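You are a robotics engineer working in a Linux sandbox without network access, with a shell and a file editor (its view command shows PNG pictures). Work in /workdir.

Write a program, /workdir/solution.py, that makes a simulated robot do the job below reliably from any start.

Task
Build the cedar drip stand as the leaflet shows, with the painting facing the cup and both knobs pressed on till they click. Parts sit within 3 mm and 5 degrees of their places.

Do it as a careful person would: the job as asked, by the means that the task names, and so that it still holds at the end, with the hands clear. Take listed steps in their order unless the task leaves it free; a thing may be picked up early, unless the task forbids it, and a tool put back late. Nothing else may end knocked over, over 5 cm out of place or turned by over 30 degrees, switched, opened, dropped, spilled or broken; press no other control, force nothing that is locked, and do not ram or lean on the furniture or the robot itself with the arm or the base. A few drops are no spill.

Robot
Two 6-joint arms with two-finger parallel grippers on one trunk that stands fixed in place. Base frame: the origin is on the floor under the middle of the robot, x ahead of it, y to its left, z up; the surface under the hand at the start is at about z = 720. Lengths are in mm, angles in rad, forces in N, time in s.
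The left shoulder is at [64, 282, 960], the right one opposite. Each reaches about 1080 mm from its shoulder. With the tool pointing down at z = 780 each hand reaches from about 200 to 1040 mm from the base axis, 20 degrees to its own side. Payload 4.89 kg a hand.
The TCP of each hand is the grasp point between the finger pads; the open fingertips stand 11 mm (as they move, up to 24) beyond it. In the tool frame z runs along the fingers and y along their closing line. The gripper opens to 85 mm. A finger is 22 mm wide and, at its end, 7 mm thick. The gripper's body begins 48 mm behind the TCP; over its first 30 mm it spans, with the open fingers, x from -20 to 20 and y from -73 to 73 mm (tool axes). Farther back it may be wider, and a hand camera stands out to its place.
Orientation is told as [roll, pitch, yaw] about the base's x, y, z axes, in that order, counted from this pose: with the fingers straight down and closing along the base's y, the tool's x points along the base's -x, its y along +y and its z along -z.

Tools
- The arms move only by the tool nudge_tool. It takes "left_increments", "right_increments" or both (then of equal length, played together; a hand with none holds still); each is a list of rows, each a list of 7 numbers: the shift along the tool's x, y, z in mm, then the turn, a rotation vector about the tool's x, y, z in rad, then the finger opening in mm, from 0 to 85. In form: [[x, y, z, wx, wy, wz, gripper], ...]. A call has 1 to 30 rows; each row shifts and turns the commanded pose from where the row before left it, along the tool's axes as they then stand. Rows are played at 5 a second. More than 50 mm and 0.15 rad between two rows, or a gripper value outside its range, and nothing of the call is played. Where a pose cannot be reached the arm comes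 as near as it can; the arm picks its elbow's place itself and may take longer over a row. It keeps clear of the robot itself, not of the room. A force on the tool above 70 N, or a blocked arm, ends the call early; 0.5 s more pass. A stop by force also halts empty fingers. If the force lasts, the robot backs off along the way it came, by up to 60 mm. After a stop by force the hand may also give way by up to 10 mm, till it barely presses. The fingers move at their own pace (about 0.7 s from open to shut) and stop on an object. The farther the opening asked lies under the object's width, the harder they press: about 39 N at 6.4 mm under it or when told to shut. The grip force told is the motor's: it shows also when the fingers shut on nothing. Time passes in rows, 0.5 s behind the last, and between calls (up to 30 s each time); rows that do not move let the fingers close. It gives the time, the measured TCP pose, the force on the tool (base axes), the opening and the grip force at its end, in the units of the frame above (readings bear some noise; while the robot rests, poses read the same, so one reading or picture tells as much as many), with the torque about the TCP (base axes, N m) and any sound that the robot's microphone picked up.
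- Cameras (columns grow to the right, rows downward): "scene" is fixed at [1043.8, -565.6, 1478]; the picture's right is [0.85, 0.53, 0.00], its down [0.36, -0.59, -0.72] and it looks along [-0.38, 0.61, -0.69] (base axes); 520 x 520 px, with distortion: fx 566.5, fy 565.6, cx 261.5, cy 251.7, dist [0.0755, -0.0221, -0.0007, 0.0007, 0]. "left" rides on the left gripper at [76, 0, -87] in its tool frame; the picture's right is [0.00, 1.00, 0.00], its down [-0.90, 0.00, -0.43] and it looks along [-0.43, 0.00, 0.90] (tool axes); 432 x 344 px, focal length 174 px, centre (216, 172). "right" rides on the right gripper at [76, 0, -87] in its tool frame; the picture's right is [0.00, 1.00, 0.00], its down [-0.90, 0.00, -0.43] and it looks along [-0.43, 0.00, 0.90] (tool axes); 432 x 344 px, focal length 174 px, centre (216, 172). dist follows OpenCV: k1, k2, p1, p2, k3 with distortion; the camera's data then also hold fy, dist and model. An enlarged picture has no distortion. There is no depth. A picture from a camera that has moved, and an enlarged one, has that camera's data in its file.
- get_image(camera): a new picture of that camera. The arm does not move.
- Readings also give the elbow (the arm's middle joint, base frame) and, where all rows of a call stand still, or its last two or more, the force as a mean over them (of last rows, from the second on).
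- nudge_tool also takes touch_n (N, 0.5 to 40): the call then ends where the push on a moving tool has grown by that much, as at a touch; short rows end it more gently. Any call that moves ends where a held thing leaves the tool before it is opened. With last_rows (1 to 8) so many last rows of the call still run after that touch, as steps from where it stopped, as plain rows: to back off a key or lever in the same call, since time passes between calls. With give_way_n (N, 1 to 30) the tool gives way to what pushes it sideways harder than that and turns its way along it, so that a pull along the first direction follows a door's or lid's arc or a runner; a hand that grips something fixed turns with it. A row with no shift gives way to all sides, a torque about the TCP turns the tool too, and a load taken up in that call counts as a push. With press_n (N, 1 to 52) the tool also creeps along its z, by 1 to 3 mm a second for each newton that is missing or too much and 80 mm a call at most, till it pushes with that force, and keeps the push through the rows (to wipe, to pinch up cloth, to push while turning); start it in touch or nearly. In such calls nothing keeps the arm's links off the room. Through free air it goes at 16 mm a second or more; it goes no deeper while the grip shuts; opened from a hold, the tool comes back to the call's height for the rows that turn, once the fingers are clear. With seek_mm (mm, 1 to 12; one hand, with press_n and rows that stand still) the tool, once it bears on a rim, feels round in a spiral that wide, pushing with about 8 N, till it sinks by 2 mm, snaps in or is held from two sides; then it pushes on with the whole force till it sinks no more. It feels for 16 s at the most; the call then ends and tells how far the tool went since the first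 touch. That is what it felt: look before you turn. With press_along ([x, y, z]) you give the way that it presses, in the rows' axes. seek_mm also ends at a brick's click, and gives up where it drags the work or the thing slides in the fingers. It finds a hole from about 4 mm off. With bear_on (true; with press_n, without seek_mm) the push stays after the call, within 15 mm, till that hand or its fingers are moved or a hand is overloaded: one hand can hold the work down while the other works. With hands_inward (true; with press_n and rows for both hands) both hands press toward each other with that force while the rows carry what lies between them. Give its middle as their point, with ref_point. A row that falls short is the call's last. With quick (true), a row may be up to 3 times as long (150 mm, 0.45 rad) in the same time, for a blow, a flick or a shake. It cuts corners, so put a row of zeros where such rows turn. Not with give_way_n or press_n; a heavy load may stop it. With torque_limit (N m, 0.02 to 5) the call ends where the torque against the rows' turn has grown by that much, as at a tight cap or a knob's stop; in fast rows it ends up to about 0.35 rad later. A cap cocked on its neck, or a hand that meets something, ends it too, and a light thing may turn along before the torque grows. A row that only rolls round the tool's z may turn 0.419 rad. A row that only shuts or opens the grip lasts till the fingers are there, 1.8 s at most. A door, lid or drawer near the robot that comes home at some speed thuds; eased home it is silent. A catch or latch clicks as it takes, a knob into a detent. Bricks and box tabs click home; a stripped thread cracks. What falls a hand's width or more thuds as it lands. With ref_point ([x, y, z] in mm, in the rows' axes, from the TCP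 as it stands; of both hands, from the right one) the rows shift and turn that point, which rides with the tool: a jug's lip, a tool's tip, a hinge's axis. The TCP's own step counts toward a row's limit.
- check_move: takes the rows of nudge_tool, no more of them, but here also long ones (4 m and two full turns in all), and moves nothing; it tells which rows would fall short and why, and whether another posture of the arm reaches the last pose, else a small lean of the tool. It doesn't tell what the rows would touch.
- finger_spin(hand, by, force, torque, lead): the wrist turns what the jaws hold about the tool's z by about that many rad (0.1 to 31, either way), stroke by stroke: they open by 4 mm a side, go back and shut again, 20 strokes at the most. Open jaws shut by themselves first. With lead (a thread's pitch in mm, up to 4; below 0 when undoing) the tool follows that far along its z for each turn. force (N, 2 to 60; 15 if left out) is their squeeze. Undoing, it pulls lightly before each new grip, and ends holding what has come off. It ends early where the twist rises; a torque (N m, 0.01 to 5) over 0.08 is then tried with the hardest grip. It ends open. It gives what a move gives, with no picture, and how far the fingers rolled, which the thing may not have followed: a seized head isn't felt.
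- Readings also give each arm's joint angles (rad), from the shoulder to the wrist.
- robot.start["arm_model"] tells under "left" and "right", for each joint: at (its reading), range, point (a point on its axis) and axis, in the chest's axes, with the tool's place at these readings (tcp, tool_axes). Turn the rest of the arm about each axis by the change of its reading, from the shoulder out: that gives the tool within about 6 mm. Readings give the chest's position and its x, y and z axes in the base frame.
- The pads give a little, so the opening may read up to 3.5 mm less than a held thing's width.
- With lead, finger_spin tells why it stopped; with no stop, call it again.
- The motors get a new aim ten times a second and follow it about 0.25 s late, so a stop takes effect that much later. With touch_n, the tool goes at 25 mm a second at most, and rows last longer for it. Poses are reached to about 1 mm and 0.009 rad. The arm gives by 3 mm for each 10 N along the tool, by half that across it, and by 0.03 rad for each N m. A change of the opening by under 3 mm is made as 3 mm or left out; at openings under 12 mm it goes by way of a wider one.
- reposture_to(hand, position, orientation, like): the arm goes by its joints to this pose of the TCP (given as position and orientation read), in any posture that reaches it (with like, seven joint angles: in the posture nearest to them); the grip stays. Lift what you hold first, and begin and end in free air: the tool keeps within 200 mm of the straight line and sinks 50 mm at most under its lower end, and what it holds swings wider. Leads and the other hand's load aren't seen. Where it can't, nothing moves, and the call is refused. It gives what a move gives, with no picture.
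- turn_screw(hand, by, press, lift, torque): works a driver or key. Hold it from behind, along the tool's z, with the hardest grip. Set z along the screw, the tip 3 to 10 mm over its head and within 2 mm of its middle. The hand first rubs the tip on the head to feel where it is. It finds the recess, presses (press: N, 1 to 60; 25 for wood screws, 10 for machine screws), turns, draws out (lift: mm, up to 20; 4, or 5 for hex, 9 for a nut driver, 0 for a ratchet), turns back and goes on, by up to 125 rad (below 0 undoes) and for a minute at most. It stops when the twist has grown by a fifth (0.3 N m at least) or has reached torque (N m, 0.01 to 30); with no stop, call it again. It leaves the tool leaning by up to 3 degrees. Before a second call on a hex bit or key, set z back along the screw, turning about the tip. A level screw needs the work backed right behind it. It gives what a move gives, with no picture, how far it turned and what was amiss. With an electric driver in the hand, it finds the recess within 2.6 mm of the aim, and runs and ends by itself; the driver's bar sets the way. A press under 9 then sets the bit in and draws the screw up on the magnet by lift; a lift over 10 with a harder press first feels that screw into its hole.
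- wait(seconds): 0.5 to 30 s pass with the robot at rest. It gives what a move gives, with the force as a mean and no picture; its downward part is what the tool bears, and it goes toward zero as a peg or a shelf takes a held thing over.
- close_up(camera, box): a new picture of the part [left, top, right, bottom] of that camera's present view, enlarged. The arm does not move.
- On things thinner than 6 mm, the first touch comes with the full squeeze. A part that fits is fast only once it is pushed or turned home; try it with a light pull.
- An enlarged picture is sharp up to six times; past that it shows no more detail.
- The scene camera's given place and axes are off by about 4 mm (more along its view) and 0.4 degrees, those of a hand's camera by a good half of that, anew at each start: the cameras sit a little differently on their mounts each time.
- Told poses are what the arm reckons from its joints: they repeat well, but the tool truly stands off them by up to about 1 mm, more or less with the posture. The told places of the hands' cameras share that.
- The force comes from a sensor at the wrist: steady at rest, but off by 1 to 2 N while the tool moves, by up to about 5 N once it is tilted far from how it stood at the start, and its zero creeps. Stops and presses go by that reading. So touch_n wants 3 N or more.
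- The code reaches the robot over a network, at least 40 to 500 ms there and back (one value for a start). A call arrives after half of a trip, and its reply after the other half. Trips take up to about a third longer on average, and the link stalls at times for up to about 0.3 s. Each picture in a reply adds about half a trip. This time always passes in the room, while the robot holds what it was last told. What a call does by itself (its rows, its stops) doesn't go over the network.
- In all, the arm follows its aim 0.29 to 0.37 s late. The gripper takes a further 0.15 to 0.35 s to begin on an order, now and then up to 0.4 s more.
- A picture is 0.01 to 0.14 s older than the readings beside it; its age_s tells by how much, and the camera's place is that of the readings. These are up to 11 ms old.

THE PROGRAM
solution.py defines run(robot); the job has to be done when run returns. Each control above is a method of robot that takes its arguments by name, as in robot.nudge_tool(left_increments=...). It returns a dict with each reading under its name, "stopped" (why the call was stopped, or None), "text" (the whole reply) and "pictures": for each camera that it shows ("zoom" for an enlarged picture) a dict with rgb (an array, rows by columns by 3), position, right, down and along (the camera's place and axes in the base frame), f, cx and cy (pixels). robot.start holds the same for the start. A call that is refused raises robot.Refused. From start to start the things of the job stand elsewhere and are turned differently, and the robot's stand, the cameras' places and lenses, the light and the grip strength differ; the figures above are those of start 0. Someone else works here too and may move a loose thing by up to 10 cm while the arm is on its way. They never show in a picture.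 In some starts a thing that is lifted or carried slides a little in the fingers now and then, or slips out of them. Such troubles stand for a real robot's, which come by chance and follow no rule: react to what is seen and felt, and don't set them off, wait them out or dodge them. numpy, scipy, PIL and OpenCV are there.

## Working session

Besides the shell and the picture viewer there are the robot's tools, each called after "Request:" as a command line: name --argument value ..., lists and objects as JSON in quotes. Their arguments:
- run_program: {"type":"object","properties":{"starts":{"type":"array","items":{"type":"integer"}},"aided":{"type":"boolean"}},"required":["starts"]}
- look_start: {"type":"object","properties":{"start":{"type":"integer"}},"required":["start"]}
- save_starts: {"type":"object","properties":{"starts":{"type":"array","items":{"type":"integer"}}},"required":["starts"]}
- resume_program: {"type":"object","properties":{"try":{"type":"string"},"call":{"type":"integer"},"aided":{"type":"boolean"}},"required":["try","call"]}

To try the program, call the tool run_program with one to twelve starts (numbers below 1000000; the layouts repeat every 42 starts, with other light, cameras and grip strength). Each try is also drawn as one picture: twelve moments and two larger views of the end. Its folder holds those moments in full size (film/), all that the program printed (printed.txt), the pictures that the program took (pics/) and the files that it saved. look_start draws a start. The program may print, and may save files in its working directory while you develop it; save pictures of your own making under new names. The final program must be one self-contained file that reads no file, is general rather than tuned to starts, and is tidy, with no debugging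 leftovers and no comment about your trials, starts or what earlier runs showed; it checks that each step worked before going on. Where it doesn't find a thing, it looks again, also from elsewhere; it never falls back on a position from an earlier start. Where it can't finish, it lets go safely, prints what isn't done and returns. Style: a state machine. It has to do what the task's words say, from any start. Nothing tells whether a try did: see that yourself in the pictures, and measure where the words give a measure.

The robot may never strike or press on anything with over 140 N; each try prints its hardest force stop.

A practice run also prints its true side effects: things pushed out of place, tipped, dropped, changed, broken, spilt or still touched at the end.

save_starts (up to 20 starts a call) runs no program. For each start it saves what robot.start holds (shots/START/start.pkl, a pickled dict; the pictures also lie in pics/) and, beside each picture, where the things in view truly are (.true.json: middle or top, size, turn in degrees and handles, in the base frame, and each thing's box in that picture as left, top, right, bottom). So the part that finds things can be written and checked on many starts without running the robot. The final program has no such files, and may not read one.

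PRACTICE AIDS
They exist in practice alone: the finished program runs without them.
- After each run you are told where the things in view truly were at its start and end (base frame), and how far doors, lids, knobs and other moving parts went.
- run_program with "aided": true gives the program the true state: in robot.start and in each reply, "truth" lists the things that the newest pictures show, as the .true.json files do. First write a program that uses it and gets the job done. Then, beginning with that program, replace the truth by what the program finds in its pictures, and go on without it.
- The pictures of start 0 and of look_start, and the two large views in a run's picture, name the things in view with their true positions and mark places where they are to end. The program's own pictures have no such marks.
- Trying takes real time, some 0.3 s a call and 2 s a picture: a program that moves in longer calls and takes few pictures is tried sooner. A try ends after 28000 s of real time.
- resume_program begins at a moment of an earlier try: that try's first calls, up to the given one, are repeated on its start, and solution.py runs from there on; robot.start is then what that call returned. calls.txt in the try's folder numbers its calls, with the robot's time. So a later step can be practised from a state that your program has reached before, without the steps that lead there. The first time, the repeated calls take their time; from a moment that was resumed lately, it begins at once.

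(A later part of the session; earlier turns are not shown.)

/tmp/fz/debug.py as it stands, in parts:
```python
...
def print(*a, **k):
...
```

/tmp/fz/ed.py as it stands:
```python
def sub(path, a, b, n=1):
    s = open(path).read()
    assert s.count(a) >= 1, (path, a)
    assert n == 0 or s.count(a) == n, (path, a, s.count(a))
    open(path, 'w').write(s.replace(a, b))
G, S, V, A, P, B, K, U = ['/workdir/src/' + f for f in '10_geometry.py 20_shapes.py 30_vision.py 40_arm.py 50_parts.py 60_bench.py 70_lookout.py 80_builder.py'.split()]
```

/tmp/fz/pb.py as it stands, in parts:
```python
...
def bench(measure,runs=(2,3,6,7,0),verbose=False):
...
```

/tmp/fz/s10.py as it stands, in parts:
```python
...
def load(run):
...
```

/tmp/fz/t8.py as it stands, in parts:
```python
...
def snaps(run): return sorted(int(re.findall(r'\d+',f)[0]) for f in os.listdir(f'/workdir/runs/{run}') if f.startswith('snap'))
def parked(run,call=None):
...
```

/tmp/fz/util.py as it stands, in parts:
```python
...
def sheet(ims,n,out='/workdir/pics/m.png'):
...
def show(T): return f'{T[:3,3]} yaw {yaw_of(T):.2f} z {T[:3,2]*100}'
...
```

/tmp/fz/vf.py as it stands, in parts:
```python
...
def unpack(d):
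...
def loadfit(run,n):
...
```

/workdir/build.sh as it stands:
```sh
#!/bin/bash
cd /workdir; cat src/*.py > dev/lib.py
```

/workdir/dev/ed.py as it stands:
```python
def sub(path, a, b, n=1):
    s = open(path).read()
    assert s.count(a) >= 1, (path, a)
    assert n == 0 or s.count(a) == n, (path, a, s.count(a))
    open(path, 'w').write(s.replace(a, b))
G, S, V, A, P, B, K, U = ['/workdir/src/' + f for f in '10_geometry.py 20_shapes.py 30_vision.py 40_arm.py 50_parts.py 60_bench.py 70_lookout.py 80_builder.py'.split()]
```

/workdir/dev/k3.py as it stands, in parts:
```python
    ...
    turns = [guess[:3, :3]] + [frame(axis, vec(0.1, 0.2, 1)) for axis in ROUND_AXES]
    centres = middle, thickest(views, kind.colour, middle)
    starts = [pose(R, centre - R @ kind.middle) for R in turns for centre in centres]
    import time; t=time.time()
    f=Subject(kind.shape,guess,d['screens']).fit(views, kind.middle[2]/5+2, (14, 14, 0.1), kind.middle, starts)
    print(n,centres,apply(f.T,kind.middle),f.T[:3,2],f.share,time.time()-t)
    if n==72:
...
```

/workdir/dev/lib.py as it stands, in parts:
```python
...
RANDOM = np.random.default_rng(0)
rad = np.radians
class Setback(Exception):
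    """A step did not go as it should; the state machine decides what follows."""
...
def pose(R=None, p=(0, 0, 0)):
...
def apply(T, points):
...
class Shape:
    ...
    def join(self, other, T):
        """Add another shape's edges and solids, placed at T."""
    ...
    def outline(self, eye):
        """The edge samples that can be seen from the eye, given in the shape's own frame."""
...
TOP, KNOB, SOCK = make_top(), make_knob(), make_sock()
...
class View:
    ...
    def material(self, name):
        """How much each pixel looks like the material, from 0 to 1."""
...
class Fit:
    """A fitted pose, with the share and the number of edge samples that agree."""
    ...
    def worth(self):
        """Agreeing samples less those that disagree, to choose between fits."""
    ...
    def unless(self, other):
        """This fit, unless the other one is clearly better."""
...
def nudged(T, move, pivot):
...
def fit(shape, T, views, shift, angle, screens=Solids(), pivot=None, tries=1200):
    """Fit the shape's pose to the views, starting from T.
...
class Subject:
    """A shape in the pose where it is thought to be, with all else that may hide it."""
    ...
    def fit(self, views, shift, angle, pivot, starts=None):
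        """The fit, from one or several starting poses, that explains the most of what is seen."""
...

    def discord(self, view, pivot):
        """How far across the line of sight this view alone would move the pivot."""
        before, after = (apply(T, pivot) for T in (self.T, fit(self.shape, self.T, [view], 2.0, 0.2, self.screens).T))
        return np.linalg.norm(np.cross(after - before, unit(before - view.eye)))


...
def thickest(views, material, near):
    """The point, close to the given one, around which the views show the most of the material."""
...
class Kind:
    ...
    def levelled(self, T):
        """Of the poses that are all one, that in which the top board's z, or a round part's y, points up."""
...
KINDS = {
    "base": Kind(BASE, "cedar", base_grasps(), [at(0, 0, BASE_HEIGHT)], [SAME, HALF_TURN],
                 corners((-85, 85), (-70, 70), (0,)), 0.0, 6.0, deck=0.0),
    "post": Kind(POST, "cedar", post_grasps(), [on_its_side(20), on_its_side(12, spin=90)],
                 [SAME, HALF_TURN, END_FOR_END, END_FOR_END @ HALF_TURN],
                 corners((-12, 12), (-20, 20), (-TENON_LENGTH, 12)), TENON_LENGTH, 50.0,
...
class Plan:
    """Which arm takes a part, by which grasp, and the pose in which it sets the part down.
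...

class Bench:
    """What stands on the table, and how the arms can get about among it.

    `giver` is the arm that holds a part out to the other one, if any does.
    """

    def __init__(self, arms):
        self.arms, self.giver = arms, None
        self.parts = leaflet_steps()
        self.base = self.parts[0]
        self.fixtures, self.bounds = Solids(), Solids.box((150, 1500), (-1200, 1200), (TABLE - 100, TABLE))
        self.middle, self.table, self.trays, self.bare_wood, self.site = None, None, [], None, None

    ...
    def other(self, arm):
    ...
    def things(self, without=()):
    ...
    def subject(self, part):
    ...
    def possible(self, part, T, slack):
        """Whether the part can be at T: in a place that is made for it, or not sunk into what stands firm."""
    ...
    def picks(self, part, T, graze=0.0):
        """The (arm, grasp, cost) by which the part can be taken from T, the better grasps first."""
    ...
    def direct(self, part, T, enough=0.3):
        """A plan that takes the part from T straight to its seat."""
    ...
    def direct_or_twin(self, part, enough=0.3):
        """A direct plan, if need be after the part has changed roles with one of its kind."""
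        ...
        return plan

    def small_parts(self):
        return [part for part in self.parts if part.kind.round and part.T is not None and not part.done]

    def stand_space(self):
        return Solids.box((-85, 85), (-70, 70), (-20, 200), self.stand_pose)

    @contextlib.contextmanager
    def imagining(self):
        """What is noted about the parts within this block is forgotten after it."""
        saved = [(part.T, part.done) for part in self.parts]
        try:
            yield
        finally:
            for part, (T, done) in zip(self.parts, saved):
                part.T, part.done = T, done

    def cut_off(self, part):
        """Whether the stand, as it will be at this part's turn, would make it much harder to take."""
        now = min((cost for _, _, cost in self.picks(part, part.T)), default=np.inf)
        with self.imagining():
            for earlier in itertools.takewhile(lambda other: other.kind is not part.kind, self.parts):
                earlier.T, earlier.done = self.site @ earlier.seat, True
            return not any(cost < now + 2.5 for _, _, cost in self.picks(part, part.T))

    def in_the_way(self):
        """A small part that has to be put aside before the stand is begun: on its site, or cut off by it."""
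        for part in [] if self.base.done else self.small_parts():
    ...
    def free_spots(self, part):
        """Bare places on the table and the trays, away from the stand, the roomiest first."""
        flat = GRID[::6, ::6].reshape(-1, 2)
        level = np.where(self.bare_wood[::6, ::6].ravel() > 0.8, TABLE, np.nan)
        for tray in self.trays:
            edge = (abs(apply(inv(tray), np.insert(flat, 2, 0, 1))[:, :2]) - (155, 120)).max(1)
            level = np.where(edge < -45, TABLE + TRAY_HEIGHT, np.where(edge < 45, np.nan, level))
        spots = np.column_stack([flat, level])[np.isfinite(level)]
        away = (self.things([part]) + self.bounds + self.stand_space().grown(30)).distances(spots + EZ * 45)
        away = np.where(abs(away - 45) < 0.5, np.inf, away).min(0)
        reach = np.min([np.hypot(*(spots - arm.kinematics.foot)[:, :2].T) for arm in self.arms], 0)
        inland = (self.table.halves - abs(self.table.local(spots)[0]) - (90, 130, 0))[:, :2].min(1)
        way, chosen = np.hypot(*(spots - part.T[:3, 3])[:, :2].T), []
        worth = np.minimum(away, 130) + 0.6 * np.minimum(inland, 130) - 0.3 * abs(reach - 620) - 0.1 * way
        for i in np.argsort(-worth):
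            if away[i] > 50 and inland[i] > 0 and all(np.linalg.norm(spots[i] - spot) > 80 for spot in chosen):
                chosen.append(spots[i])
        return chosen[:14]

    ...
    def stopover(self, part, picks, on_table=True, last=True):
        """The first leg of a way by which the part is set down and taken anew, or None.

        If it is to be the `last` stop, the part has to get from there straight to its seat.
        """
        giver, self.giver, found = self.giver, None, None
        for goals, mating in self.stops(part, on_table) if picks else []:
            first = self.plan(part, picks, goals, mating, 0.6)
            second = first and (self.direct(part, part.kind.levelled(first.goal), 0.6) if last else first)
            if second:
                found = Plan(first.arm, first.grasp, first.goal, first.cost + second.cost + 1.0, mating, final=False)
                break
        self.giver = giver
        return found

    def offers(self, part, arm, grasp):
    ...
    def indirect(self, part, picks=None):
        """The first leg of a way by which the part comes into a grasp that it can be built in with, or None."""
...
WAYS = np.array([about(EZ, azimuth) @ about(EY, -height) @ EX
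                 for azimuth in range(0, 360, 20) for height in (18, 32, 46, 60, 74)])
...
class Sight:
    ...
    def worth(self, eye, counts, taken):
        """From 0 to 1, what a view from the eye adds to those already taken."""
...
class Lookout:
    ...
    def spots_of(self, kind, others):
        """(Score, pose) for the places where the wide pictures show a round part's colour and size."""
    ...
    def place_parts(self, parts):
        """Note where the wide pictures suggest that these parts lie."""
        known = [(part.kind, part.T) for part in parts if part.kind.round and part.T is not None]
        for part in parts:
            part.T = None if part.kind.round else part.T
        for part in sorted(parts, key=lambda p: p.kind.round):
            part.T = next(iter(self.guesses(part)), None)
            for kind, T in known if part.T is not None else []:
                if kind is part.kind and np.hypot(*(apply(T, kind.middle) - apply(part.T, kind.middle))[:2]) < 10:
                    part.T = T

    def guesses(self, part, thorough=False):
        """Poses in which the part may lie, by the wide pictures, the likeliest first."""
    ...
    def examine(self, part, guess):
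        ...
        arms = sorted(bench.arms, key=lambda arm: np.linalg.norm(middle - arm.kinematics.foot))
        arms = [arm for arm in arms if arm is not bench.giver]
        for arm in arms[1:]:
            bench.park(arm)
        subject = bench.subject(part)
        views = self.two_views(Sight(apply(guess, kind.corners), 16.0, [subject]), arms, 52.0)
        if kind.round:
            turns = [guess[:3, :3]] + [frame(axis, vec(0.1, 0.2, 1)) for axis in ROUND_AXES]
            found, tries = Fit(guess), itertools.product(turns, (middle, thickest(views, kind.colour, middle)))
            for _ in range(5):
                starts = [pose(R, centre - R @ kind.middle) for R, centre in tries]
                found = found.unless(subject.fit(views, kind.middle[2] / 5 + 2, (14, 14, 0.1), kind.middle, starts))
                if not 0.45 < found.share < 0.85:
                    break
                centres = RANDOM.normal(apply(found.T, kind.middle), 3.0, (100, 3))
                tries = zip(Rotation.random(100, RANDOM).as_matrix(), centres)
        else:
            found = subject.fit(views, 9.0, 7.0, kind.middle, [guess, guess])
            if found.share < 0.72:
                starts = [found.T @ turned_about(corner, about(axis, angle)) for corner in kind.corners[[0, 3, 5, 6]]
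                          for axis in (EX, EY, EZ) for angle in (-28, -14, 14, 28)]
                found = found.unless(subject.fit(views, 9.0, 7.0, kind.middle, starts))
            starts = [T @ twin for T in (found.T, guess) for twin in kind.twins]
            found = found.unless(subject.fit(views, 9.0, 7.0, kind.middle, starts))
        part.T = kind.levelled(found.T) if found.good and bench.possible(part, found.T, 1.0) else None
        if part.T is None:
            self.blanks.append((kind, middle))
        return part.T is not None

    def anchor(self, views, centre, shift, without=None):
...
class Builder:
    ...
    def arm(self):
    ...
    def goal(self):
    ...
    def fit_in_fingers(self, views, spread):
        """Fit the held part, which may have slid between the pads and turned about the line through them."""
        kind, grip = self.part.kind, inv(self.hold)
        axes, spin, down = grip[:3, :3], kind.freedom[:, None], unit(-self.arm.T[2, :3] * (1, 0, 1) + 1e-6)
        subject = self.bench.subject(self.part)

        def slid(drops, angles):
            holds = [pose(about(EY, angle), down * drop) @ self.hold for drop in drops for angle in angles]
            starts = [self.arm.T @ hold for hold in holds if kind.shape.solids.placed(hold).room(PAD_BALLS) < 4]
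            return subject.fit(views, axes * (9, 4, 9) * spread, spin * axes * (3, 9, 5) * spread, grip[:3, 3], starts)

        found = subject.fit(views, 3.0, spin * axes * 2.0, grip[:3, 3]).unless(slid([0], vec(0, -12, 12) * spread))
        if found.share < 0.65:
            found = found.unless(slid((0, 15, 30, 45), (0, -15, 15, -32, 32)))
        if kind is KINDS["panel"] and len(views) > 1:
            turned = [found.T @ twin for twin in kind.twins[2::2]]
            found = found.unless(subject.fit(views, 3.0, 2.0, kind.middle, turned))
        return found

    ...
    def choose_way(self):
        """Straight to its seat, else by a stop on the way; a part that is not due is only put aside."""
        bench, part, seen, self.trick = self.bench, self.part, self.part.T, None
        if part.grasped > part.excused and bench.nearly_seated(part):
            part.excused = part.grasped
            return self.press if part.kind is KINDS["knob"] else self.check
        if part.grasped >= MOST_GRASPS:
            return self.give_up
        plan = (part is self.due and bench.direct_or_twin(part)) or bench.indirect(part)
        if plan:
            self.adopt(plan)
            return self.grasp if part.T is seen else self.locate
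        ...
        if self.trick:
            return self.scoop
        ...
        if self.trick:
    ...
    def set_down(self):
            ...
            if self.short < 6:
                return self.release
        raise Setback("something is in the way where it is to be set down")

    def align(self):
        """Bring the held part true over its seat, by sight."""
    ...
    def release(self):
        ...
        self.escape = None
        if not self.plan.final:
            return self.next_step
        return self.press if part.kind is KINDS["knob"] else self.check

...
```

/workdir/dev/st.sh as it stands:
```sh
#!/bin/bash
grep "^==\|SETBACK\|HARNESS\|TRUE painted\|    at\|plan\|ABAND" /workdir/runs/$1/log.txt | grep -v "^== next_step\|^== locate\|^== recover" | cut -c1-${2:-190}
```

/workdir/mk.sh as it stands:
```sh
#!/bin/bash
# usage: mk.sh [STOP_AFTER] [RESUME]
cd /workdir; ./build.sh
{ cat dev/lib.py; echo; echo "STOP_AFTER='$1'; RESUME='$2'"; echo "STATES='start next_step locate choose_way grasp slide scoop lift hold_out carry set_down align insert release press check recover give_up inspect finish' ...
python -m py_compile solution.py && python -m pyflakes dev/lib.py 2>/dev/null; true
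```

```bash
cd /workdir/dev; ./st.sh 038_start39 170 | sed -n '/choose_way \[first knob/,$p' | head -32; ./st.sh 038_start40 200 | sed -n '/choose_way \[second knob/,$p' | head -20
```

```text
== choose_way [first knob] call 346 cpu 294
    plan right cost 8.32 final True mating True grasp [ 5. 20. 28.] z [-0.2  -0.74 -0.64] x [-0.17 -0.62  0.77] goal [771.3  64.6 914. ] yaw 87.1 z [0. 0. 1.]
== grasp [first knob] call 346 cpu 296
== lift [first knob] call 352 cpu 296
== carry [first knob] call 354 cpu 296
== align [first knob] call 356 cpu 296
== carry [first knob] call 360 cpu 299
== align [first knob] call 361 cpu 299
!! SETBACK it is not made out in the fingers
== carry [first knob] call 373 cpu 304
== align [first knob] call 373 cpu 304
== carry [first knob] call 378 cpu 309
== align [first knob] call 379 cpu 309
== carry [first knob] call 381 cpu 311
== align [first knob] call 383 cpu 311
!! SETBACK it is not made out in the fingers
== carry [first knob] call 395 cpu 314
== align [first knob] call 395 cpu 314
!! SETBACK it is not made out in the fingers
== carry [first knob] call 408 cpu 320
== set_down [first knob] call 409 cpu 320
== release [first knob] call 412 cpu 320
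    at [ 637.1 -187.8  728.3] yaw -0.0 z [-0.  0.  1.]
== choose_way [first knob] call 417 cpu 346
    plan left cost 0.66 final True mating True grasp [ 0.  0. 32.] z [ 0.  0. -1.] x [-0.71  0.71  0.  ] goal [771.7  64.9 914. ] yaw -32.8 z [0. 0. 1.]
== grasp [first knob] call 417 cpu 347
== lift [first knob] call 424 cpu 348
== carry [first knob] call 426 cpu 348
== align [first knob] call 427 cpu 348
== insert [first knob] call 434 cpu 351
== release [first knob] call 437 cpu 351
== press [first knob] call 439 cpu 351
== choose_way [second knob] call 41 cpu 98
    plan left cost 9.71 final False mating False grasp [-11.  19.  18.] z [ 0.5  -0.87 -0.  ] x [ 0. -0.  1.] goal [684.  240.  739.2] yaw -4.0 z [ 0.   -1.    0.07]
== grasp [second knob] call 41 cpu 106
== lift [second knob] call 47 cpu 107
== carry [second knob] call 49 cpu 107
== set_down [second knob] call 50 cpu 108
== release [second knob] call 53 cpu 109
    at [712.2 -64.6 739.6] yaw -26.5 z [-0.  0.  1.]
== choose_way [base] call 60 cpu 119
    plan left cost 0.00 final True mating False grasp [  0. -24.  20.] z [ 0.  0. -1.] x [-1.  0.  0.] goal [702.5 -65.  740. ] yaw -152.2 z [0. 0. 1.]
== grasp [base] call 60 cpu 119
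== lift [base] call 67 cpu 119
== carry [base] call 69 cpu 120
== set_down [base] call 70 cpu 120
== release [base] call 73 cpu 121
== check [base] call 75 cpu 121
    at [ 830.9 -329.   755.4] yaw 90.0 z [-1. -0.  0.]
== choose_way [first post] call 84 cpu 132
    plan right cost 1.20 final True mating True grasp [ -0. -19. 115.] z [ 0.    0.82 -0.57] x [0.   0.57 0.82] goal [767.7 -54.4 740. ] yaw -152.3 z [0. 0. 1.]
    at [ 830.5 -391.9  755.3] yaw 89.9 z [-1.  0. -0.]
```

```bash
cd /workdir/dev; for s in 76 78; do grep "^    \(cup\|sock\|top\|first knob\|second knob\|site\)" ../runs/038_start$s/log.txt | cut -c1-100;  grep "fit#" ../runs/038_start$s/log.txt | head -8 | cut -c1-100; done; grep -n "SETBACK" ../runs/038_start40/log.txt | head -3;  ./st.sh 038_start40 200 | grep -B6 -A3 SETBACK | head -30
```

```text
    cup [ 617.1 -122.8  732. ] yaw 94.5 z [1.   0.08 0.01]
    top board [912.4 317.7 736.8] yaw 91.5 z [-0.01 -0.01  1.  ]
    first knob [942.5  22.5 730.6] yaw 56.5 z [ 0.83 -0.55  0.12]
    second knob [ 905.5 -104.8  729.1] yaw 0.0 z [ 0. -0.  1.]
    sock [752.9 249.  818.3] yaw -177.6 z [ 0.07 -0.    1.  ]
    site [793.8  69.2 740. ] yaw 180.0 z [0. 0. 1.]
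   fit#1 cup views 2 share 0.66 n 106 moved [ -2.03  11.46 -17.83] [57.97 77.   64.14] 3.5s
   fit#2 cup views 2 share 0.67 n 105 moved [ -1.05  11.85 -21.46] [43.85 83.87 49.99] 4.7s
   fit#3 cup views 2 share 0.65 n 107 moved [ -2.74  11.46 -17.85] [115.98  27.05 118.15] 4.4s
   fit#4 cup views 2 share 0.62 n 108 moved [ -6.23  11.37 -17.82] [-94.96  44.46 -91.36] 4.7s
   fit#5 cup views 2 share 0.66 n 107 moved [ -1.96  11.48 -17.88] [39.66 84.09 46.38] 5.0s
   fit#6 knob views 2 share 0.94 n 421 moved [-0.23 -2.29 -0.32] [69.8  48.5  35.36] 4.5s
   fit#7 knob views 2 share 0.32 n 235 moved [-0.5   5.19 -3.51] [94.39  3.13 -3.84] 4.3s
   fit#8 knob views 2 share 0.86 n 215 moved [-2.43 -0.85 12.3 ] [ 0.05  0.2  -0.  ] 4.2s
    cup [544.   94.6 768.2] yaw 26.7 z [ 0.3  -0.59 -0.75]
    top board [815.4 132.5 739. ] yaw 90.8 z [-0.01 -0.    1.  ]
    first knob [ 889.6 -125.2  730.7] yaw -39.3 z [-0.63 -0.77  0.11]
    second knob [ 767.6 -267.3  739.6] yaw 46.9 z [ 0.73 -0.68  0.06]
    sock [655.8  65.3 819. ] yaw -178.7 z [-0.02  0.01  1.  ]
    site [ 718.8 -114.4  740. ] yaw -140.0 z [0. 0. 1.]
   fit#1 cup views 2 share 0.62 n 57 moved [ 6.95  0.61 -4.94] [121.91  65.64   0.45] 3.5s
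   fit#2 cup views 2 share 0.59 n 94 moved [ 9.61 -1.45 -8.  ] [-106.57  -69.33   94.  ] 4.8s
   fit#3 cup views 2 share 0.57 n 94 moved [16.15 -0.88 -6.62] [  -1.81 -111.63   24.91] 4.5s
   fit#4 cup views 2 share 0.56 n 93 moved [13.05 -1.34 -7.83] [ 63.78 -88.53 -24.58] 4.2s
   fit#5 cup views 2 share 0.87 n 64 moved [12.62  1.56 -3.61] [-58.74 154.   -61.44] 4.8s
   fit#6 knob views 2 share 0.69 n 321 moved [-0.41 -1.55 -0.35] [ 78.47 -31.48 -28.36] 4.0s
   fit#7 knob views 2 share 0.69 n 319 moved [-0.41 -1.55 -0.35] [-50.73 -97.08 120.28] 5.8s
   fit#8 knob views 2 share 0.69 n 321 moved [-0.41 -1.55 -0.35] [ 36.15 -77.91  42.02] 5.8s
533:!! SETBACK the left arm finds no free way
545:!! SETBACK the left arm finds no free way
557:!! SETBACK the left arm finds no free way
    at [684.  240.9 739. ] yaw -1.1 z [-0.02 -1.    0.07]
== choose_way [second knob] call 321 cpu 232
    plan left cost 6.82 final True mating True grasp [ 5. 21. 24.] z [-0.25 -0.93 -0.26] x [ 0.07  0.25 -0.97] goal [ 657.3 -111.4  914. ] yaw 12.3 z [0. 0. 1.]
== grasp [second knob] call 321 cpu 235
== lift [second knob] call 326 cpu 235
== carry [second knob] call 328 cpu 236
!! SETBACK the left arm finds no free way
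== carry [second knob] call 336 cpu 237
!! SETBACK the left arm finds no free way
== carry [second knob] call 344 cpu 238
!! SETBACK the left arm finds no free way
== carry [second knob] call 352 cpu 239
== set_down [second knob] call 353 cpu 239
== release [second knob] call 356 cpu 240
```

```bash
cd /workdir/dev; cat s10.py | head -30; cat > /tmp/a.py <<'E'
from s10 import *
for run in ('038_start76','038_start78'):
    ov=[unpack(d) for d in pickle.load(open(f'/workdir/runs/{run}/survey1.pkl','rb'))]
    b=parked(run); b.lookout.overview=ov; be=b.bench
    cup=be.parts[4]; cup.T=None
    print([(round(float(s),2),apply(T,cup.kind.middle).round()) for s,T in b.lookout.spots_of(cup.kind,be.things([cup]))[:6]], [v.tint for v in ov][::3])
    ims=[np.hstack([v.rgb.astype(np.uint8),np.dstack([v.material('enamel')*255]*3).astype(np.uint8)]) for v in ov[:2]]
    globals().setdefault('al',[]).extend(ims)
sheet(al,2)
E
PYTHONPATH=.:$PYTHONPATH python /tmp/a.py
```

```text
from t8 import *
import sys
def located(run):
    out={}; name=None
    for l in open(f'/workdir/runs/{run}/log.txt'):
        m=re.match(r'== locate \[(.*?)\]',l)
        if m: name=m.group(1)
        if l.startswith('    at [') and name not in out:
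            n=[float(x) for x in re.findall(r'-?\d+\.?\d*',l)]
            out[name]=(np.array(n[:3]),np.array(n[4:7]))
    return out
def load(run):
    b=parked(run); loc=located(run)
    for p in b.bench.small_parts():
        if p.name in loc:
            pos,z=loc[p.name]; p.T=p.kind.levelled(pose(frame(unit(z),vec(.1,.2,1)),pos))
    return b
if __name__=='__main__':
  for run in sys.argv[1:]:
    try: b=load(run)
    except Exception as e: print(run,'ERR',e); continue
    be=b.bench; t=time.time()
    out=[]
    for p in be.small_parts():
        d=be.stand_space().distances(apply(p.T,p.kind.middle[None])).min()
        with be.imagining():
            for e in itertools.takewhile(lambda o:o.kind is not p.kind,be.parts): e.T,e.done=be.site@e.seat,True
            cs=[c for _,_,c in be.picks(p,p.T)]
        out.append(f'{p.name[:3]} {apply(p.T,p.kind.middle).round()[:2]} d={d:.0f} n={len(cs)} min={min(cs,default=99):.1f}')
    print(run,' | '.join(out),f'{time.time()-t:.0f}s',flush=True)Traceback (most recent call last):
  File "/tmp/a.py", line 6, in <module>
    print([(round(float(s),2),apply(T,cup.kind.middle).round()) for s,T in b.lookout.spots_of(cup.kind,be.things([cup]))[:6]], [v.tint for v in ov][::3])
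                                                                                                                                ^^^^^^
AttributeError: 'View' object has no attribute 'tint'
```

View /workdir/pics/m.png

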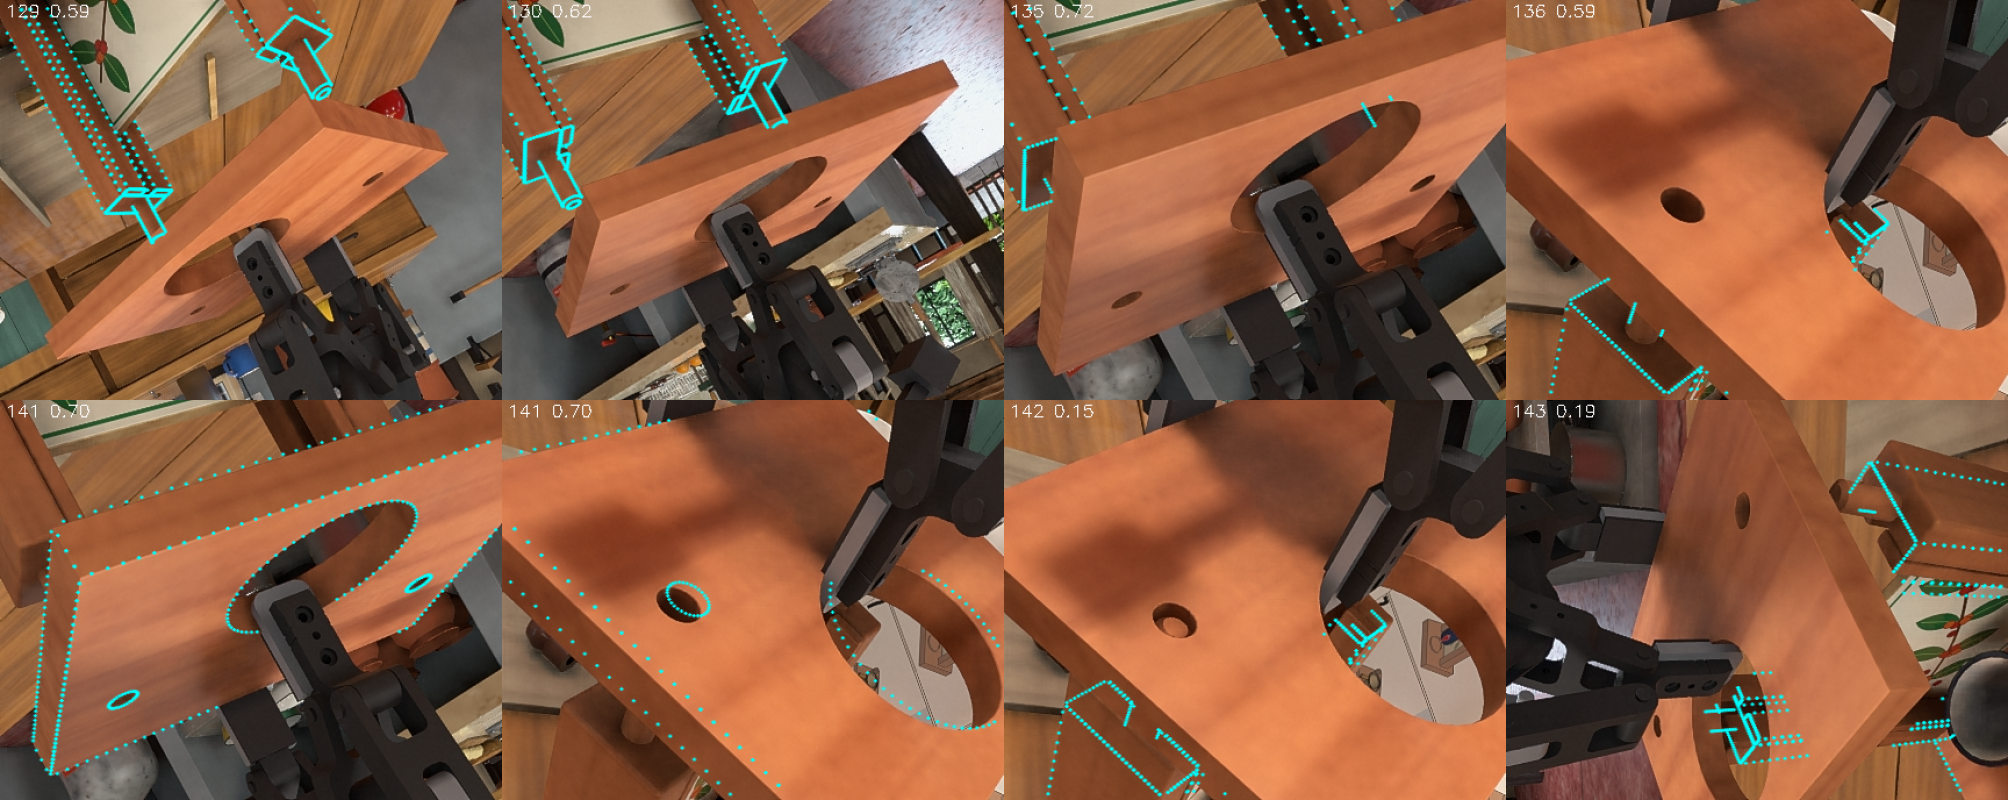

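```bash
cd /workdir/dev; sed -i "s/, \[v.tint for v in ov\]\[::3\])/, [d['tint'] for d in pickle.load(open(f'\/workdir\/runs\/{run}\/survey1.pkl','rb'))][::3])/" /tmp/a.py; PYTHONPATH=.:$PYTHONPATH python /tmp/a.py
```

```text
[(0.45, array([ 648., -132.,  750.])), (0.36, array([716., 392., 750.])), (0.24, array([936., 316., 750.])), (0.17, array([656., 264., 750.])), (0.17, array([ 532., -152.,  750.])), (0.15, array([628., 268., 750.]))] [array([0.07, 0.04]), array([0.01, 0.04])]
[(0.29, array([540.,  76., 750.])), (0.28, array([560., 160., 750.])), (0.23, array([840., 132., 750.])), (0.2, array([452., 104., 750.])), (0.15, array([ 536., -328.,  750.])), (0.14, array([1160., -504.,  750.]))] [array([-0.  , -0.04]), array([-0.01, -0.  ])]
```

View /workdir/pics/m.png

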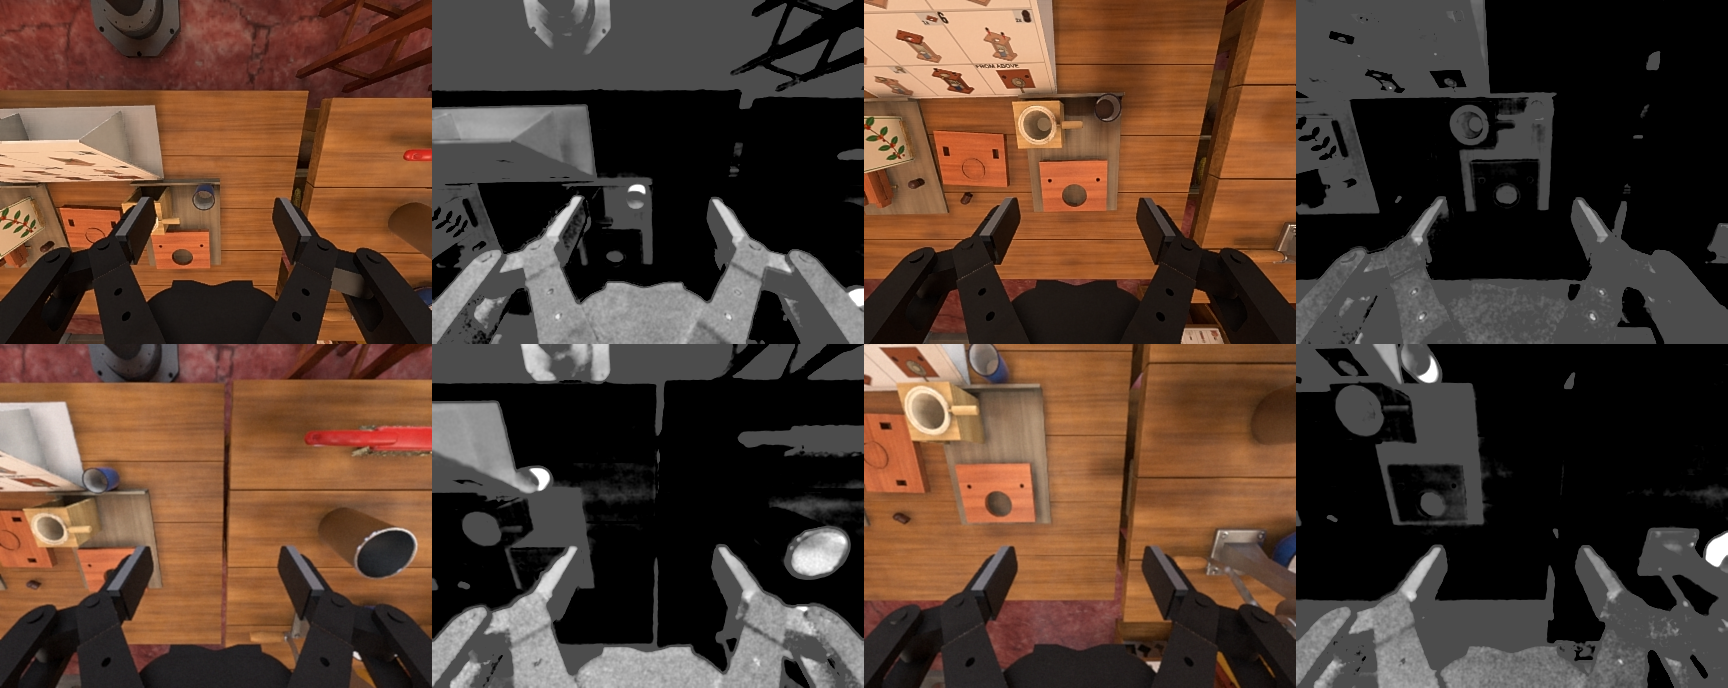

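```bash
cd /workdir/dev; cat > /tmp/a.py <<'E'
import re,glob,collections
out=collections.defaultdict(list)
for f in sorted(glob.glob('/workdir/runs/0[23]*/log.txt')):
    t=open(f).read()
    for m in re.finditer(r'== (locate|start|hold_out) \[([^\]]*)\][^\n]*\n(.*?)(?=\n==)',t,re.S):
        fits=re.findall(r'fit#\d+ (\w+) views (\d) share (\S+) n (\d+)',m.group(3))
        if m.group(1)!='start': fits=fits[-1:]
        for k,v,s,n in fits:
            if float(s)>=dict(cup=.65,knob=.58,panel=.55,sock=.5).get(k,.42): out[k].append((round(int(n)*(float(s)-.38)),f'{s}/{n}'+('' if v=='2' else 'v'+v),f.split('/')[-2].replace('_start','s')))
for k,v in out.items():
    v.sort(); print(k,len(v),'median',v[len(v)//2][:2],' '.join(f'{a}:{b}:{c}' for a,b,c in v[:9]))
E
python /tmp/a.py; python -c "
from lib import *
for k,v in KINDS.items(): print(k,[len(v.shape.outline(200*w+v.middle)) for w in WAYS[::17]])"
```

```text
base 72 median (423, '0.83/940') 188:0.58/940:035s27 219:0.61/954:035s27 254:0.65/940:035s27 284:0.71/860:036s35 288:0.72/846:036s34 301:0.70/940:035s27 311:0.74/863:036s35 321:0.76/846:032s60 327:0.76/860:035s27
post 116 median (305, '0.66/1091') 120:0.47/1333:032s60 201:0.62/836:036s32 201:0.65/745:035s29 205:0.70/640:032s50 209:0.72/614:038s41 217:0.74/602:036s36 225:0.68/750:035s28 226:0.67/780:034s22 226:0.67/781:035s30
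panel 88 median (302, '0.80/718') 37:0.88/74:021s8 55:0.78/137:021s10 70:0.58/348:030s1 137:0.75/369:029s2 139:0.68/464:022s6 149:0.72/438:032s60 176:0.77/451:028s6 177:0.77/454:022s6 181:0.70/567:031s4
cup 87 median (248, '0.88/496') 25:0.65/93:021s10 25:0.68/82:038s38 25:0.68/82:038s38 29:0.65/107:038s76 30:0.66/106:038s76 30:0.66/107:038s76 30:0.67/105:038s76 31:0.87/64:038s78 78:0.80/186:021s10
top 44 median (331, '0.78/828') 117:0.59/559:036s36 177:0.71/537:036s36 196:0.78/489:036s36 242:0.91/457:036s36 262:0.90/503:036s31 267:0.94/476:038s40 269:0.87/549:035s28 284:0.92/525:034s22 285:0.95/500:022s6
knob 180 median (160, '0.87/327') 16:0.66/58:038s77 27:0.60/124:038s77 28:0.62/117:038s77 29:0.63/117:038s77 46:0.63/185:036s69 47:0.61/203:035s27 52:0.63/209:036s69 53:0.77/137:036s33 56:0.65/208:036s69
sock 41 median (185, '0.82/420') 102:0.55/601:021s7 118:0.66/420:038s77 134:0.70/420:034s21 146:0.72/430:032s46 147:0.73/420:032s60 151:0.74/420:032s50 156:0.78/389:035s30 158:0.80/375:038s39 160:0.76/420:034s20
base [423, 437, 343, 423, 437, 423]
post [269, 583, 404, 490, 339, 513]
panel [82, 284, 226, 530, 448, 454]
cup [208, 249, 229, 224, 245, 208]
top [362, 376, 286, 362, 376, 362]
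knob [120, 108, 81, 114, 99, 119]
sock [260, 246, 210, 258, 234, 260]
```

```bash
cd /workdir/dev; cat > /tmp/e1.py <<'E'
from ed import *
sub(K,'''        part.T = kind.levelled(found.T) if found.good and bench.possible(part, found.T, 1.0) else None
        if part.T is None:
            self.blanks.append((kind, middle))
        return part.T is not None
''','''        there = found.good and found.worth() > 45 * kind.round and bench.possible(part, found.T, 1.0)
        part.T = kind.levelled(found.T) if there else None
        if not there:
            self.blanks.append((kind, middle))
        return there
''')
sub(K,'''                if not 0.45 < found.share < 0.85:''','''                if found.worth() < 20 or found.share > 0.8:''')
sub(K,'''        """Note where the wide pictures suggest that these parts lie."""
        known = [(part.kind, part.T) for part in parts if part.kind.round and part.T is not None]
        for part in parts:
            part.T = None if part.kind.round else part.T
        for part in sorted(parts, key=lambda p: p.kind.round):
            part.T = next(iter(self.guesses(part)), None)
            for kind, T in known if part.T is not None else []:
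                if kind is part.kind and np.hypot(*(apply(T, kind.middle) - apply(part.T, kind.middle))[:2]) < 10:
                    part.T = T
''','''        """Note where the wide pictures suggest that these parts lie; a small one stays where they still show it."""
        for part in [p for p in parts if p.kind.round and p.T is not None]:
            kind, spots = part.kind, self.spots_of(part.kind, self.bench.things([part]))
            offsets = [apply(T, kind.middle) - apply(part.T, kind.middle) for score, T in spots if score > 0.12]
            if all(np.hypot(x, y) > 12 for x, y, _ in offsets):
                part.T = None
        for part in sorted(parts, key=lambda p: p.kind.round):
            part.T = next(iter(self.guesses(part)), None)
''')
sub(B,'''        giver, self.giver, found = self.giver, None, None
''','''        giver, self.giver, found = self.giver, None, []
''')
sub(B,'''                found = Plan(first.arm, first.grasp, first.goal, first.cost + second.cost + 1.0, mating, final=False)
                break
        self.giver = giver
        return found
''','''                first.cost, first.final = first.cost + second.cost + 1.0, False
                found.append(first)
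                if second.cost < 3 or len(found) == 12:
                    break
        self.giver = giver
        return cheapest(found)
''')
sub(B,'''class Bench:
''','''def cheapest(plans):
    return min(filter(None, plans), key=lambda plan: plan.cost, default=None)


class Bench:
''')
sub(B,'''    `giver` is the arm that holds a part out to the other one, if any does.
''','''    `giver` is the arm that holds a part out to the other one, if any does;
    `blocked` holds the places at which something unseen kept a part from being set down.
''')
sub(B,'''        self.arms, self.giver = arms, None
''','''        self.arms, self.giver, self.blocked = arms, None, []
''')
sub(B,'''            if away[i] > 50 and inland[i] > 0 and all(np.linalg.norm(spots[i] - spot) > 80 for spot in chosen):
                chosen.append(spots[i])''','''            apart = all(np.linalg.norm(spots[i] - spot) > 80 for spot in chosen + self.blocked)
            if away[i] > 50 and inland[i] > 0 and apart:
                chosen.append(spots[i])''')
sub(U,'''        plan = (part is self.due and bench.direct_or_twin(part)) or bench.indirect(part)
        if plan:
''','''        plan = part is self.due and bench.direct_or_twin(part)
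        if not plan or (plan.cost > 4 and part.kind.round and part.grasped < 3):
            plan = cheapest([plan, bench.indirect(part)])
        if plan:
''')
sub(U,'''                return self.release
        raise Setback("something is in the way''','''                return self.release
        self.bench.blocked.append(self.goal[:3, 3])
        self.misses += 2
        raise Setback("something is in the way''')
sub(U,'''        if not self.plan.final:
            return self.next_step
''','''        if not self.plan.final:
            return self.recover if self.misses else self.next_step
''')
E
PYTHONPATH=.:$PYTHONPATH python /tmp/e1.py; ../build.sh; python names.py; cat > /tmp/a.py <<'E'
from t8 import *
for run,i in (('038_start39',6),('038_start40',7)):
  for c in snaps(run):
    b=parked(run,c); be=b.bench; p=be.parts[i]
    if (run[-2:]=='39' and be.parts[5].done and not p.done and c<350) or (run[-2:]=='40' and (c<41 or (be.parts[6].done and c<322))):
        t=time.time(); d=be.direct(p,p.T) if be.base.done else None; pl=be.indirect(p)
        print(run,c,show(p.T),'direct',d and round(d.cost,1),'| ind',pl and (pl.arm.name,round(pl.cost,1),show(pl.goal)),round(time.time()-t))
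E
PYTHONPATH=.:$PYTHONPATH python /tmp/a.py
```

```text
undefined set()
unused []
self attrs undefined {'ROW', 'LOW', 'STEP', 'sort', 'append', 'HIGH'}
unused consts []
long []
038_start39 341 [897.6  -72.28 730.16] yaw 23.43 z [ 39.67 -91.57   6.48] direct 8.3 | ind ('right', np.float64(10.0), '[ 636. -184.  728.] yaw -165.00 z [  0.   0. 100.]') 5
038_start40 38 [ 698.9  -196.58  738.86] yaw -91.43 z [-99.68   2.49   7.55] direct None | ind ('left', np.float64(8.0), '[676.02 237.82 739.2 ] yaw 30.00 z [ 49.88 -86.39   6.98]') 6
038_start40 314 [683.58 240.58 738.53] yaw -4.18 z [ -0.14 -99.74   7.19] direct 6.4 | ind ('left', np.float64(10.2), '[660. 248. 728.] yaw 75.00 z [  0.   0. 100.]') 5
```

```bash
cd /workdir/dev; cat > /tmp/e1.py <<'E'
from ed import *
sub(B,'''    def cut_off(self, part):
        """Whether the stand, as it will be at this part's turn, would make it much harder to take."""
        now = min((cost for _, _, cost in self.picks(part, part.T)), default=np.inf)
        with self.imagining():
            for earlier in itertools.takewhile(lambda other: other.kind is not part.kind, self.parts):
                earlier.T, earlier.done = self.site @ earlier.seat, True
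            return''','''    @contextlib.contextmanager
    def at_turn_of(self, part):
        """Within this block the parts that come before this one's kind count as built in."""
        with self.imagining():
            for earlier in itertools.takewhile(lambda other: other.kind is not part.kind, self.parts):
                earlier.T, earlier.done = self.stand_pose @ earlier.seat, True
            yield

    def cut_off(self, part):
        """Whether the stand, as it will be at this part's turn, would make it much harder to take."""
        now = min((cost for _, _, cost in self.picks(part, part.T)), default=np.inf)
        with self.at_turn_of(part):
            return''')
sub(B,'''            second = first and (self.direct(part, part.kind.levelled(first.goal), 0.6) if last else first)
''','''            with self.at_turn_of(part):
                second = first and (self.direct(part, part.kind.levelled(first.goal), 0.6) if last else first)
''')
E
PYTHONPATH=.:$PYTHONPATH python /tmp/e1.py; ../build.sh; PYTHONPATH=.:$PYTHONPATH python /tmp/a.py; sed -n '/== grasp \[first knob/,/SETBACK/p' ../runs/038_start39/log.txt | grep "==\|fit#.*knob" | head -16 | cut -c1-110
```

```text
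038_start39 341 [897.6  -72.28 730.16] yaw 23.43 z [ 39.67 -91.57   6.48] direct 8.3 | ind ('right', np.float64(10.0), '[ 636. -184.  728.] yaw -165.00 z [  0.   0. 100.]') 5
038_start40 38 [ 698.9  -196.58  738.86] yaw -91.43 z [-99.68   2.49   7.55] direct None | ind ('left', np.float64(8.4), '[676.02 237.82 739.2 ] yaw 30.00 z [ 49.88 -86.39   6.98]') 7
038_start40 314 [683.58 240.58 738.53] yaw -4.18 z [ -0.14 -99.74   7.19] direct 6.4 | ind ('left', np.float64(10.2), '[660. 248. 728.] yaw 75.00 z [  0.   0. 100.]') 5
== grasp [first knob] call 346 cpu 296
   fit#157 knob views 1 share 0.95 n 103 moved [-0.4   0.2  -0.14] [0.03 0.   0.  ] 0.0s
== lift [first knob] call 352 cpu 296
   fit#158 knob views 1 share 0.66 n 56 moved [ 0.36 -1.78  0.32] [-0.33 -0.01  0.  ] 0.0s
   fit#159 knob views 1 share 0.69 n 58 moved [-0.47 -4.26  0.66] [ 4.57 -1.61 -0.02] 0.1s
== carry [first knob] call 354 cpu 296
== align [first knob] call 356 cpu 296
   fit#165 knob views 2 share 0.56 n 126 moved [-0.16  3.14 -3.01] [ 0.74  0.1  -0.  ] 0.0s
   fit#166 knob views 2 share 0.57 n 121 moved [ 0.6   3.6  -5.78] [-5.2   1.37  0.  ] 0.2s
   fit#167 knob views 2 share 0.72 n 104 moved [ 1.14  4.92 -8.09] [-11.39   3.22   0.07] 0.6s
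== carry [first knob] call 360 cpu 299
== align [first knob] call 361 cpu 299
   fit#173 knob views 2 share 0.53 n 108 moved [0.02 1.15 0.01] [ 0.19  0.15 -0.  ] 0.0s
   fit#174 knob views 2 share 0.48 n 119 moved [-0.93  0.64  0.01] [2.05 0.43 0.04] 0.2s
   fit#175 knob views 2 share 0.54 n 110 moved [ 1.26  2.48 -0.01] [-0.14  0.61  0.04] 0.7s
== grasp [first knob] call 417 cpu 347
```

```bash
cd /workdir/dev; python vf.py 038_start39 157 159 167 175 && python -c "
import cv2; im=cv2.imread('/workdir/pics/m.png'); cv2.imwrite('/workdir/pics/m.png',cv2.resize(im,None,fx=.75,fy=.75,interpolation=cv2.INTER_AREA))"
```

```text
(no output)
```

View /workdir/pics/m.png

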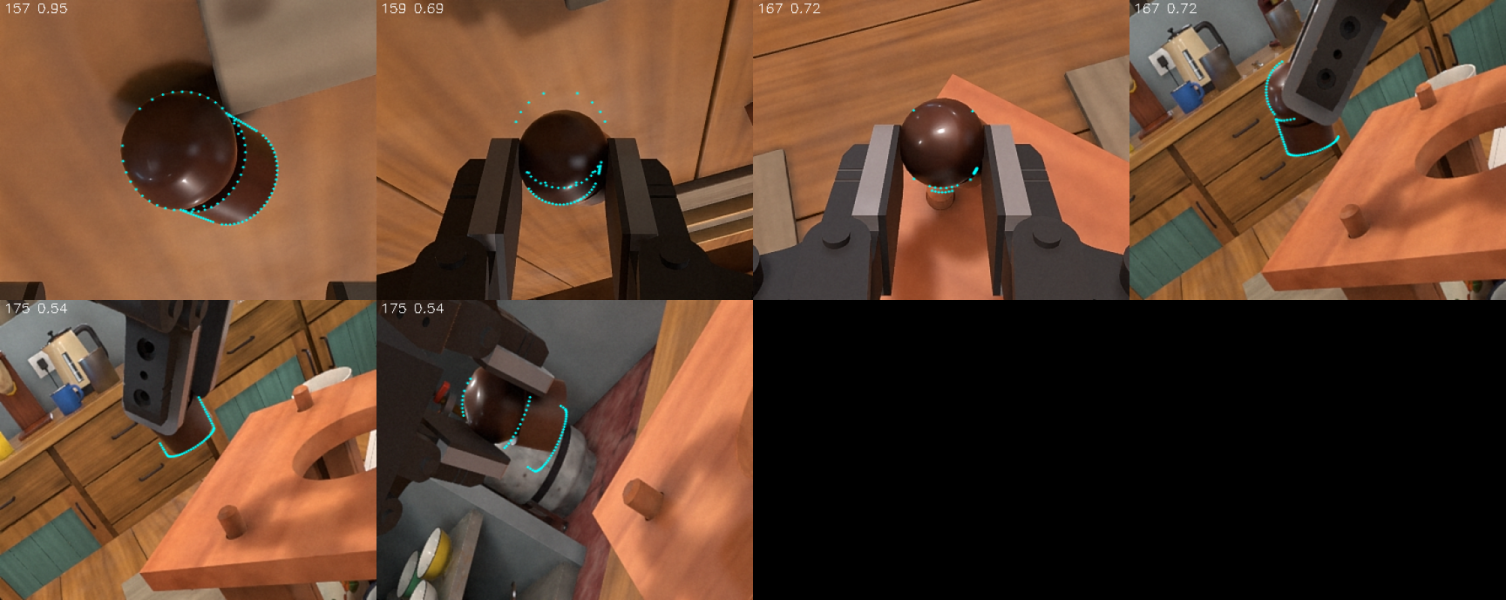

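```bash
cd /workdir/dev; cat > /tmp/e1.py <<'E'
from ed import *
sub(V,'''    def discord(self, view, pivot):''','''    def cast_about(self, views, found, degrees, pivot):
        """Better a doubtful fit of a round part from starts that are strewn around it."""
        for _ in range(4):
            if found.worth() > 12 and found.share < 0.8:
                moves = RANDOM.normal(size=(100, 6)) * np.repeat((3.0, rad(degrees)), 3)
                starts = [nudged(found.T, move, pivot) for move in moves]
                found = found.unless(self.fit(views, 5.0, (14, 14, 0.1), pivot, starts))
        return found

    def discord(self, view, pivot):''')
s=open(K).read(); i=s.index('            found, tries = Fit(guess)'); j=s.index('        else:\n            found = subject.fit(views, 9.0, 7.0, kind.middle, [guess, guess])')
open(K,'w').write(s[:i]+'''            centres = middle, thickest(views, kind.colour, middle)
            starts = [pose(R, centre - R @ kind.middle) for R in turns for centre in centres]
            found = subject.fit(views, kind.middle[2] / 5 + 2, (14, 14, 0.1), kind.middle, starts)
            found = subject.cast_about(views, found, 120.0, kind.middle)
'''+s[j:])
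sub(U,'''        if kind is KINDS["panel"] and len(views) > 1:
''','''        if kind.round and len(views) > 1:
            found = subject.cast_about(views, found, 15.0, kind.middle)
        if kind is KINDS["panel"] and len(views) > 1:
''')
E
PYTHONPATH=.:$PYTHONPATH python /tmp/e1.py; ../build.sh; cat > /tmp/a.py <<'E'
from t8 import *
kind=KINDS['knob']; ims=[]
for run,n,deg in (('038_start39',167,15),('038_start39',175,15),('036_start69',179,120),('036_start69',185,120),('036_start69',3,120)):
    d=loadfit(run,n); s=Subject(KNOB,d['T'],d['screens']); v=d['views']
    f0=fit(KNOB,d['found'],v,.5,.5,d['screens'],kind.middle)
    for rep in range(2):
        f=s.cast_about(v,f0,deg,kind.middle); print(run,n,round(f0.share,2),f0.count,'->',round(f.share,2),f.count,f.T[:3,2].round(2),apply(f.T,kind.middle))
E
PYTHONPATH=.:$PYTHONPATH python /tmp/a.py
```

```text
038_start39 167 0.72 105 -> 0.94 113 [-0.09  0.38  0.92] [768.27  64.33 974.85]
038_start39 167 0.72 105 -> 0.94 113 [-0.09  0.38  0.92] [768.27  64.33 974.85]
038_start39 175 0.54 110 -> 0.93 103 [0.23 0.24 0.94] [771.21  64.23 977.79]
038_start39 175 0.54 110 -> 0.93 103 [0.23 0.24 0.94] [771.22  64.22 977.78]
036_start69 179 0.64 208 -> 0.75 382 [ 0.4   0.06 -0.92] [1003.52 -214.91  735.1 ]
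036_start69 179 0.64 208 -> 0.75 384 [ 0.4   0.06 -0.92] [1003.52 -214.91  735.11]
036_start69 185 0.64 187 -> 0.79 372 [ 0.4   0.08 -0.91] [1003.9  -214.37  735.46]
036_start69 185 0.64 187 -> 0.79 373 [ 0.4   0.07 -0.92] [1003.87 -214.5   735.42]
036_start69 3 0.63 208 -> 0.82 385 [ 0.4   0.06 -0.91] [1004.4  -214.61  735.1 ]
036_start69 3 0.63 208 -> 0.82 385 [ 0.4   0.06 -0.91] [1004.4  -214.6   735.11]
```

```bash
cd /workdir; cp -r src bak/src_039; ./mk.sh; cd dev; python names.py
```

```text
undefined set()
unused []
self attrs undefined {'LOW', 'ROW', 'STEP', 'append', 'HIGH', 'sort'}
unused consts []
long []
```

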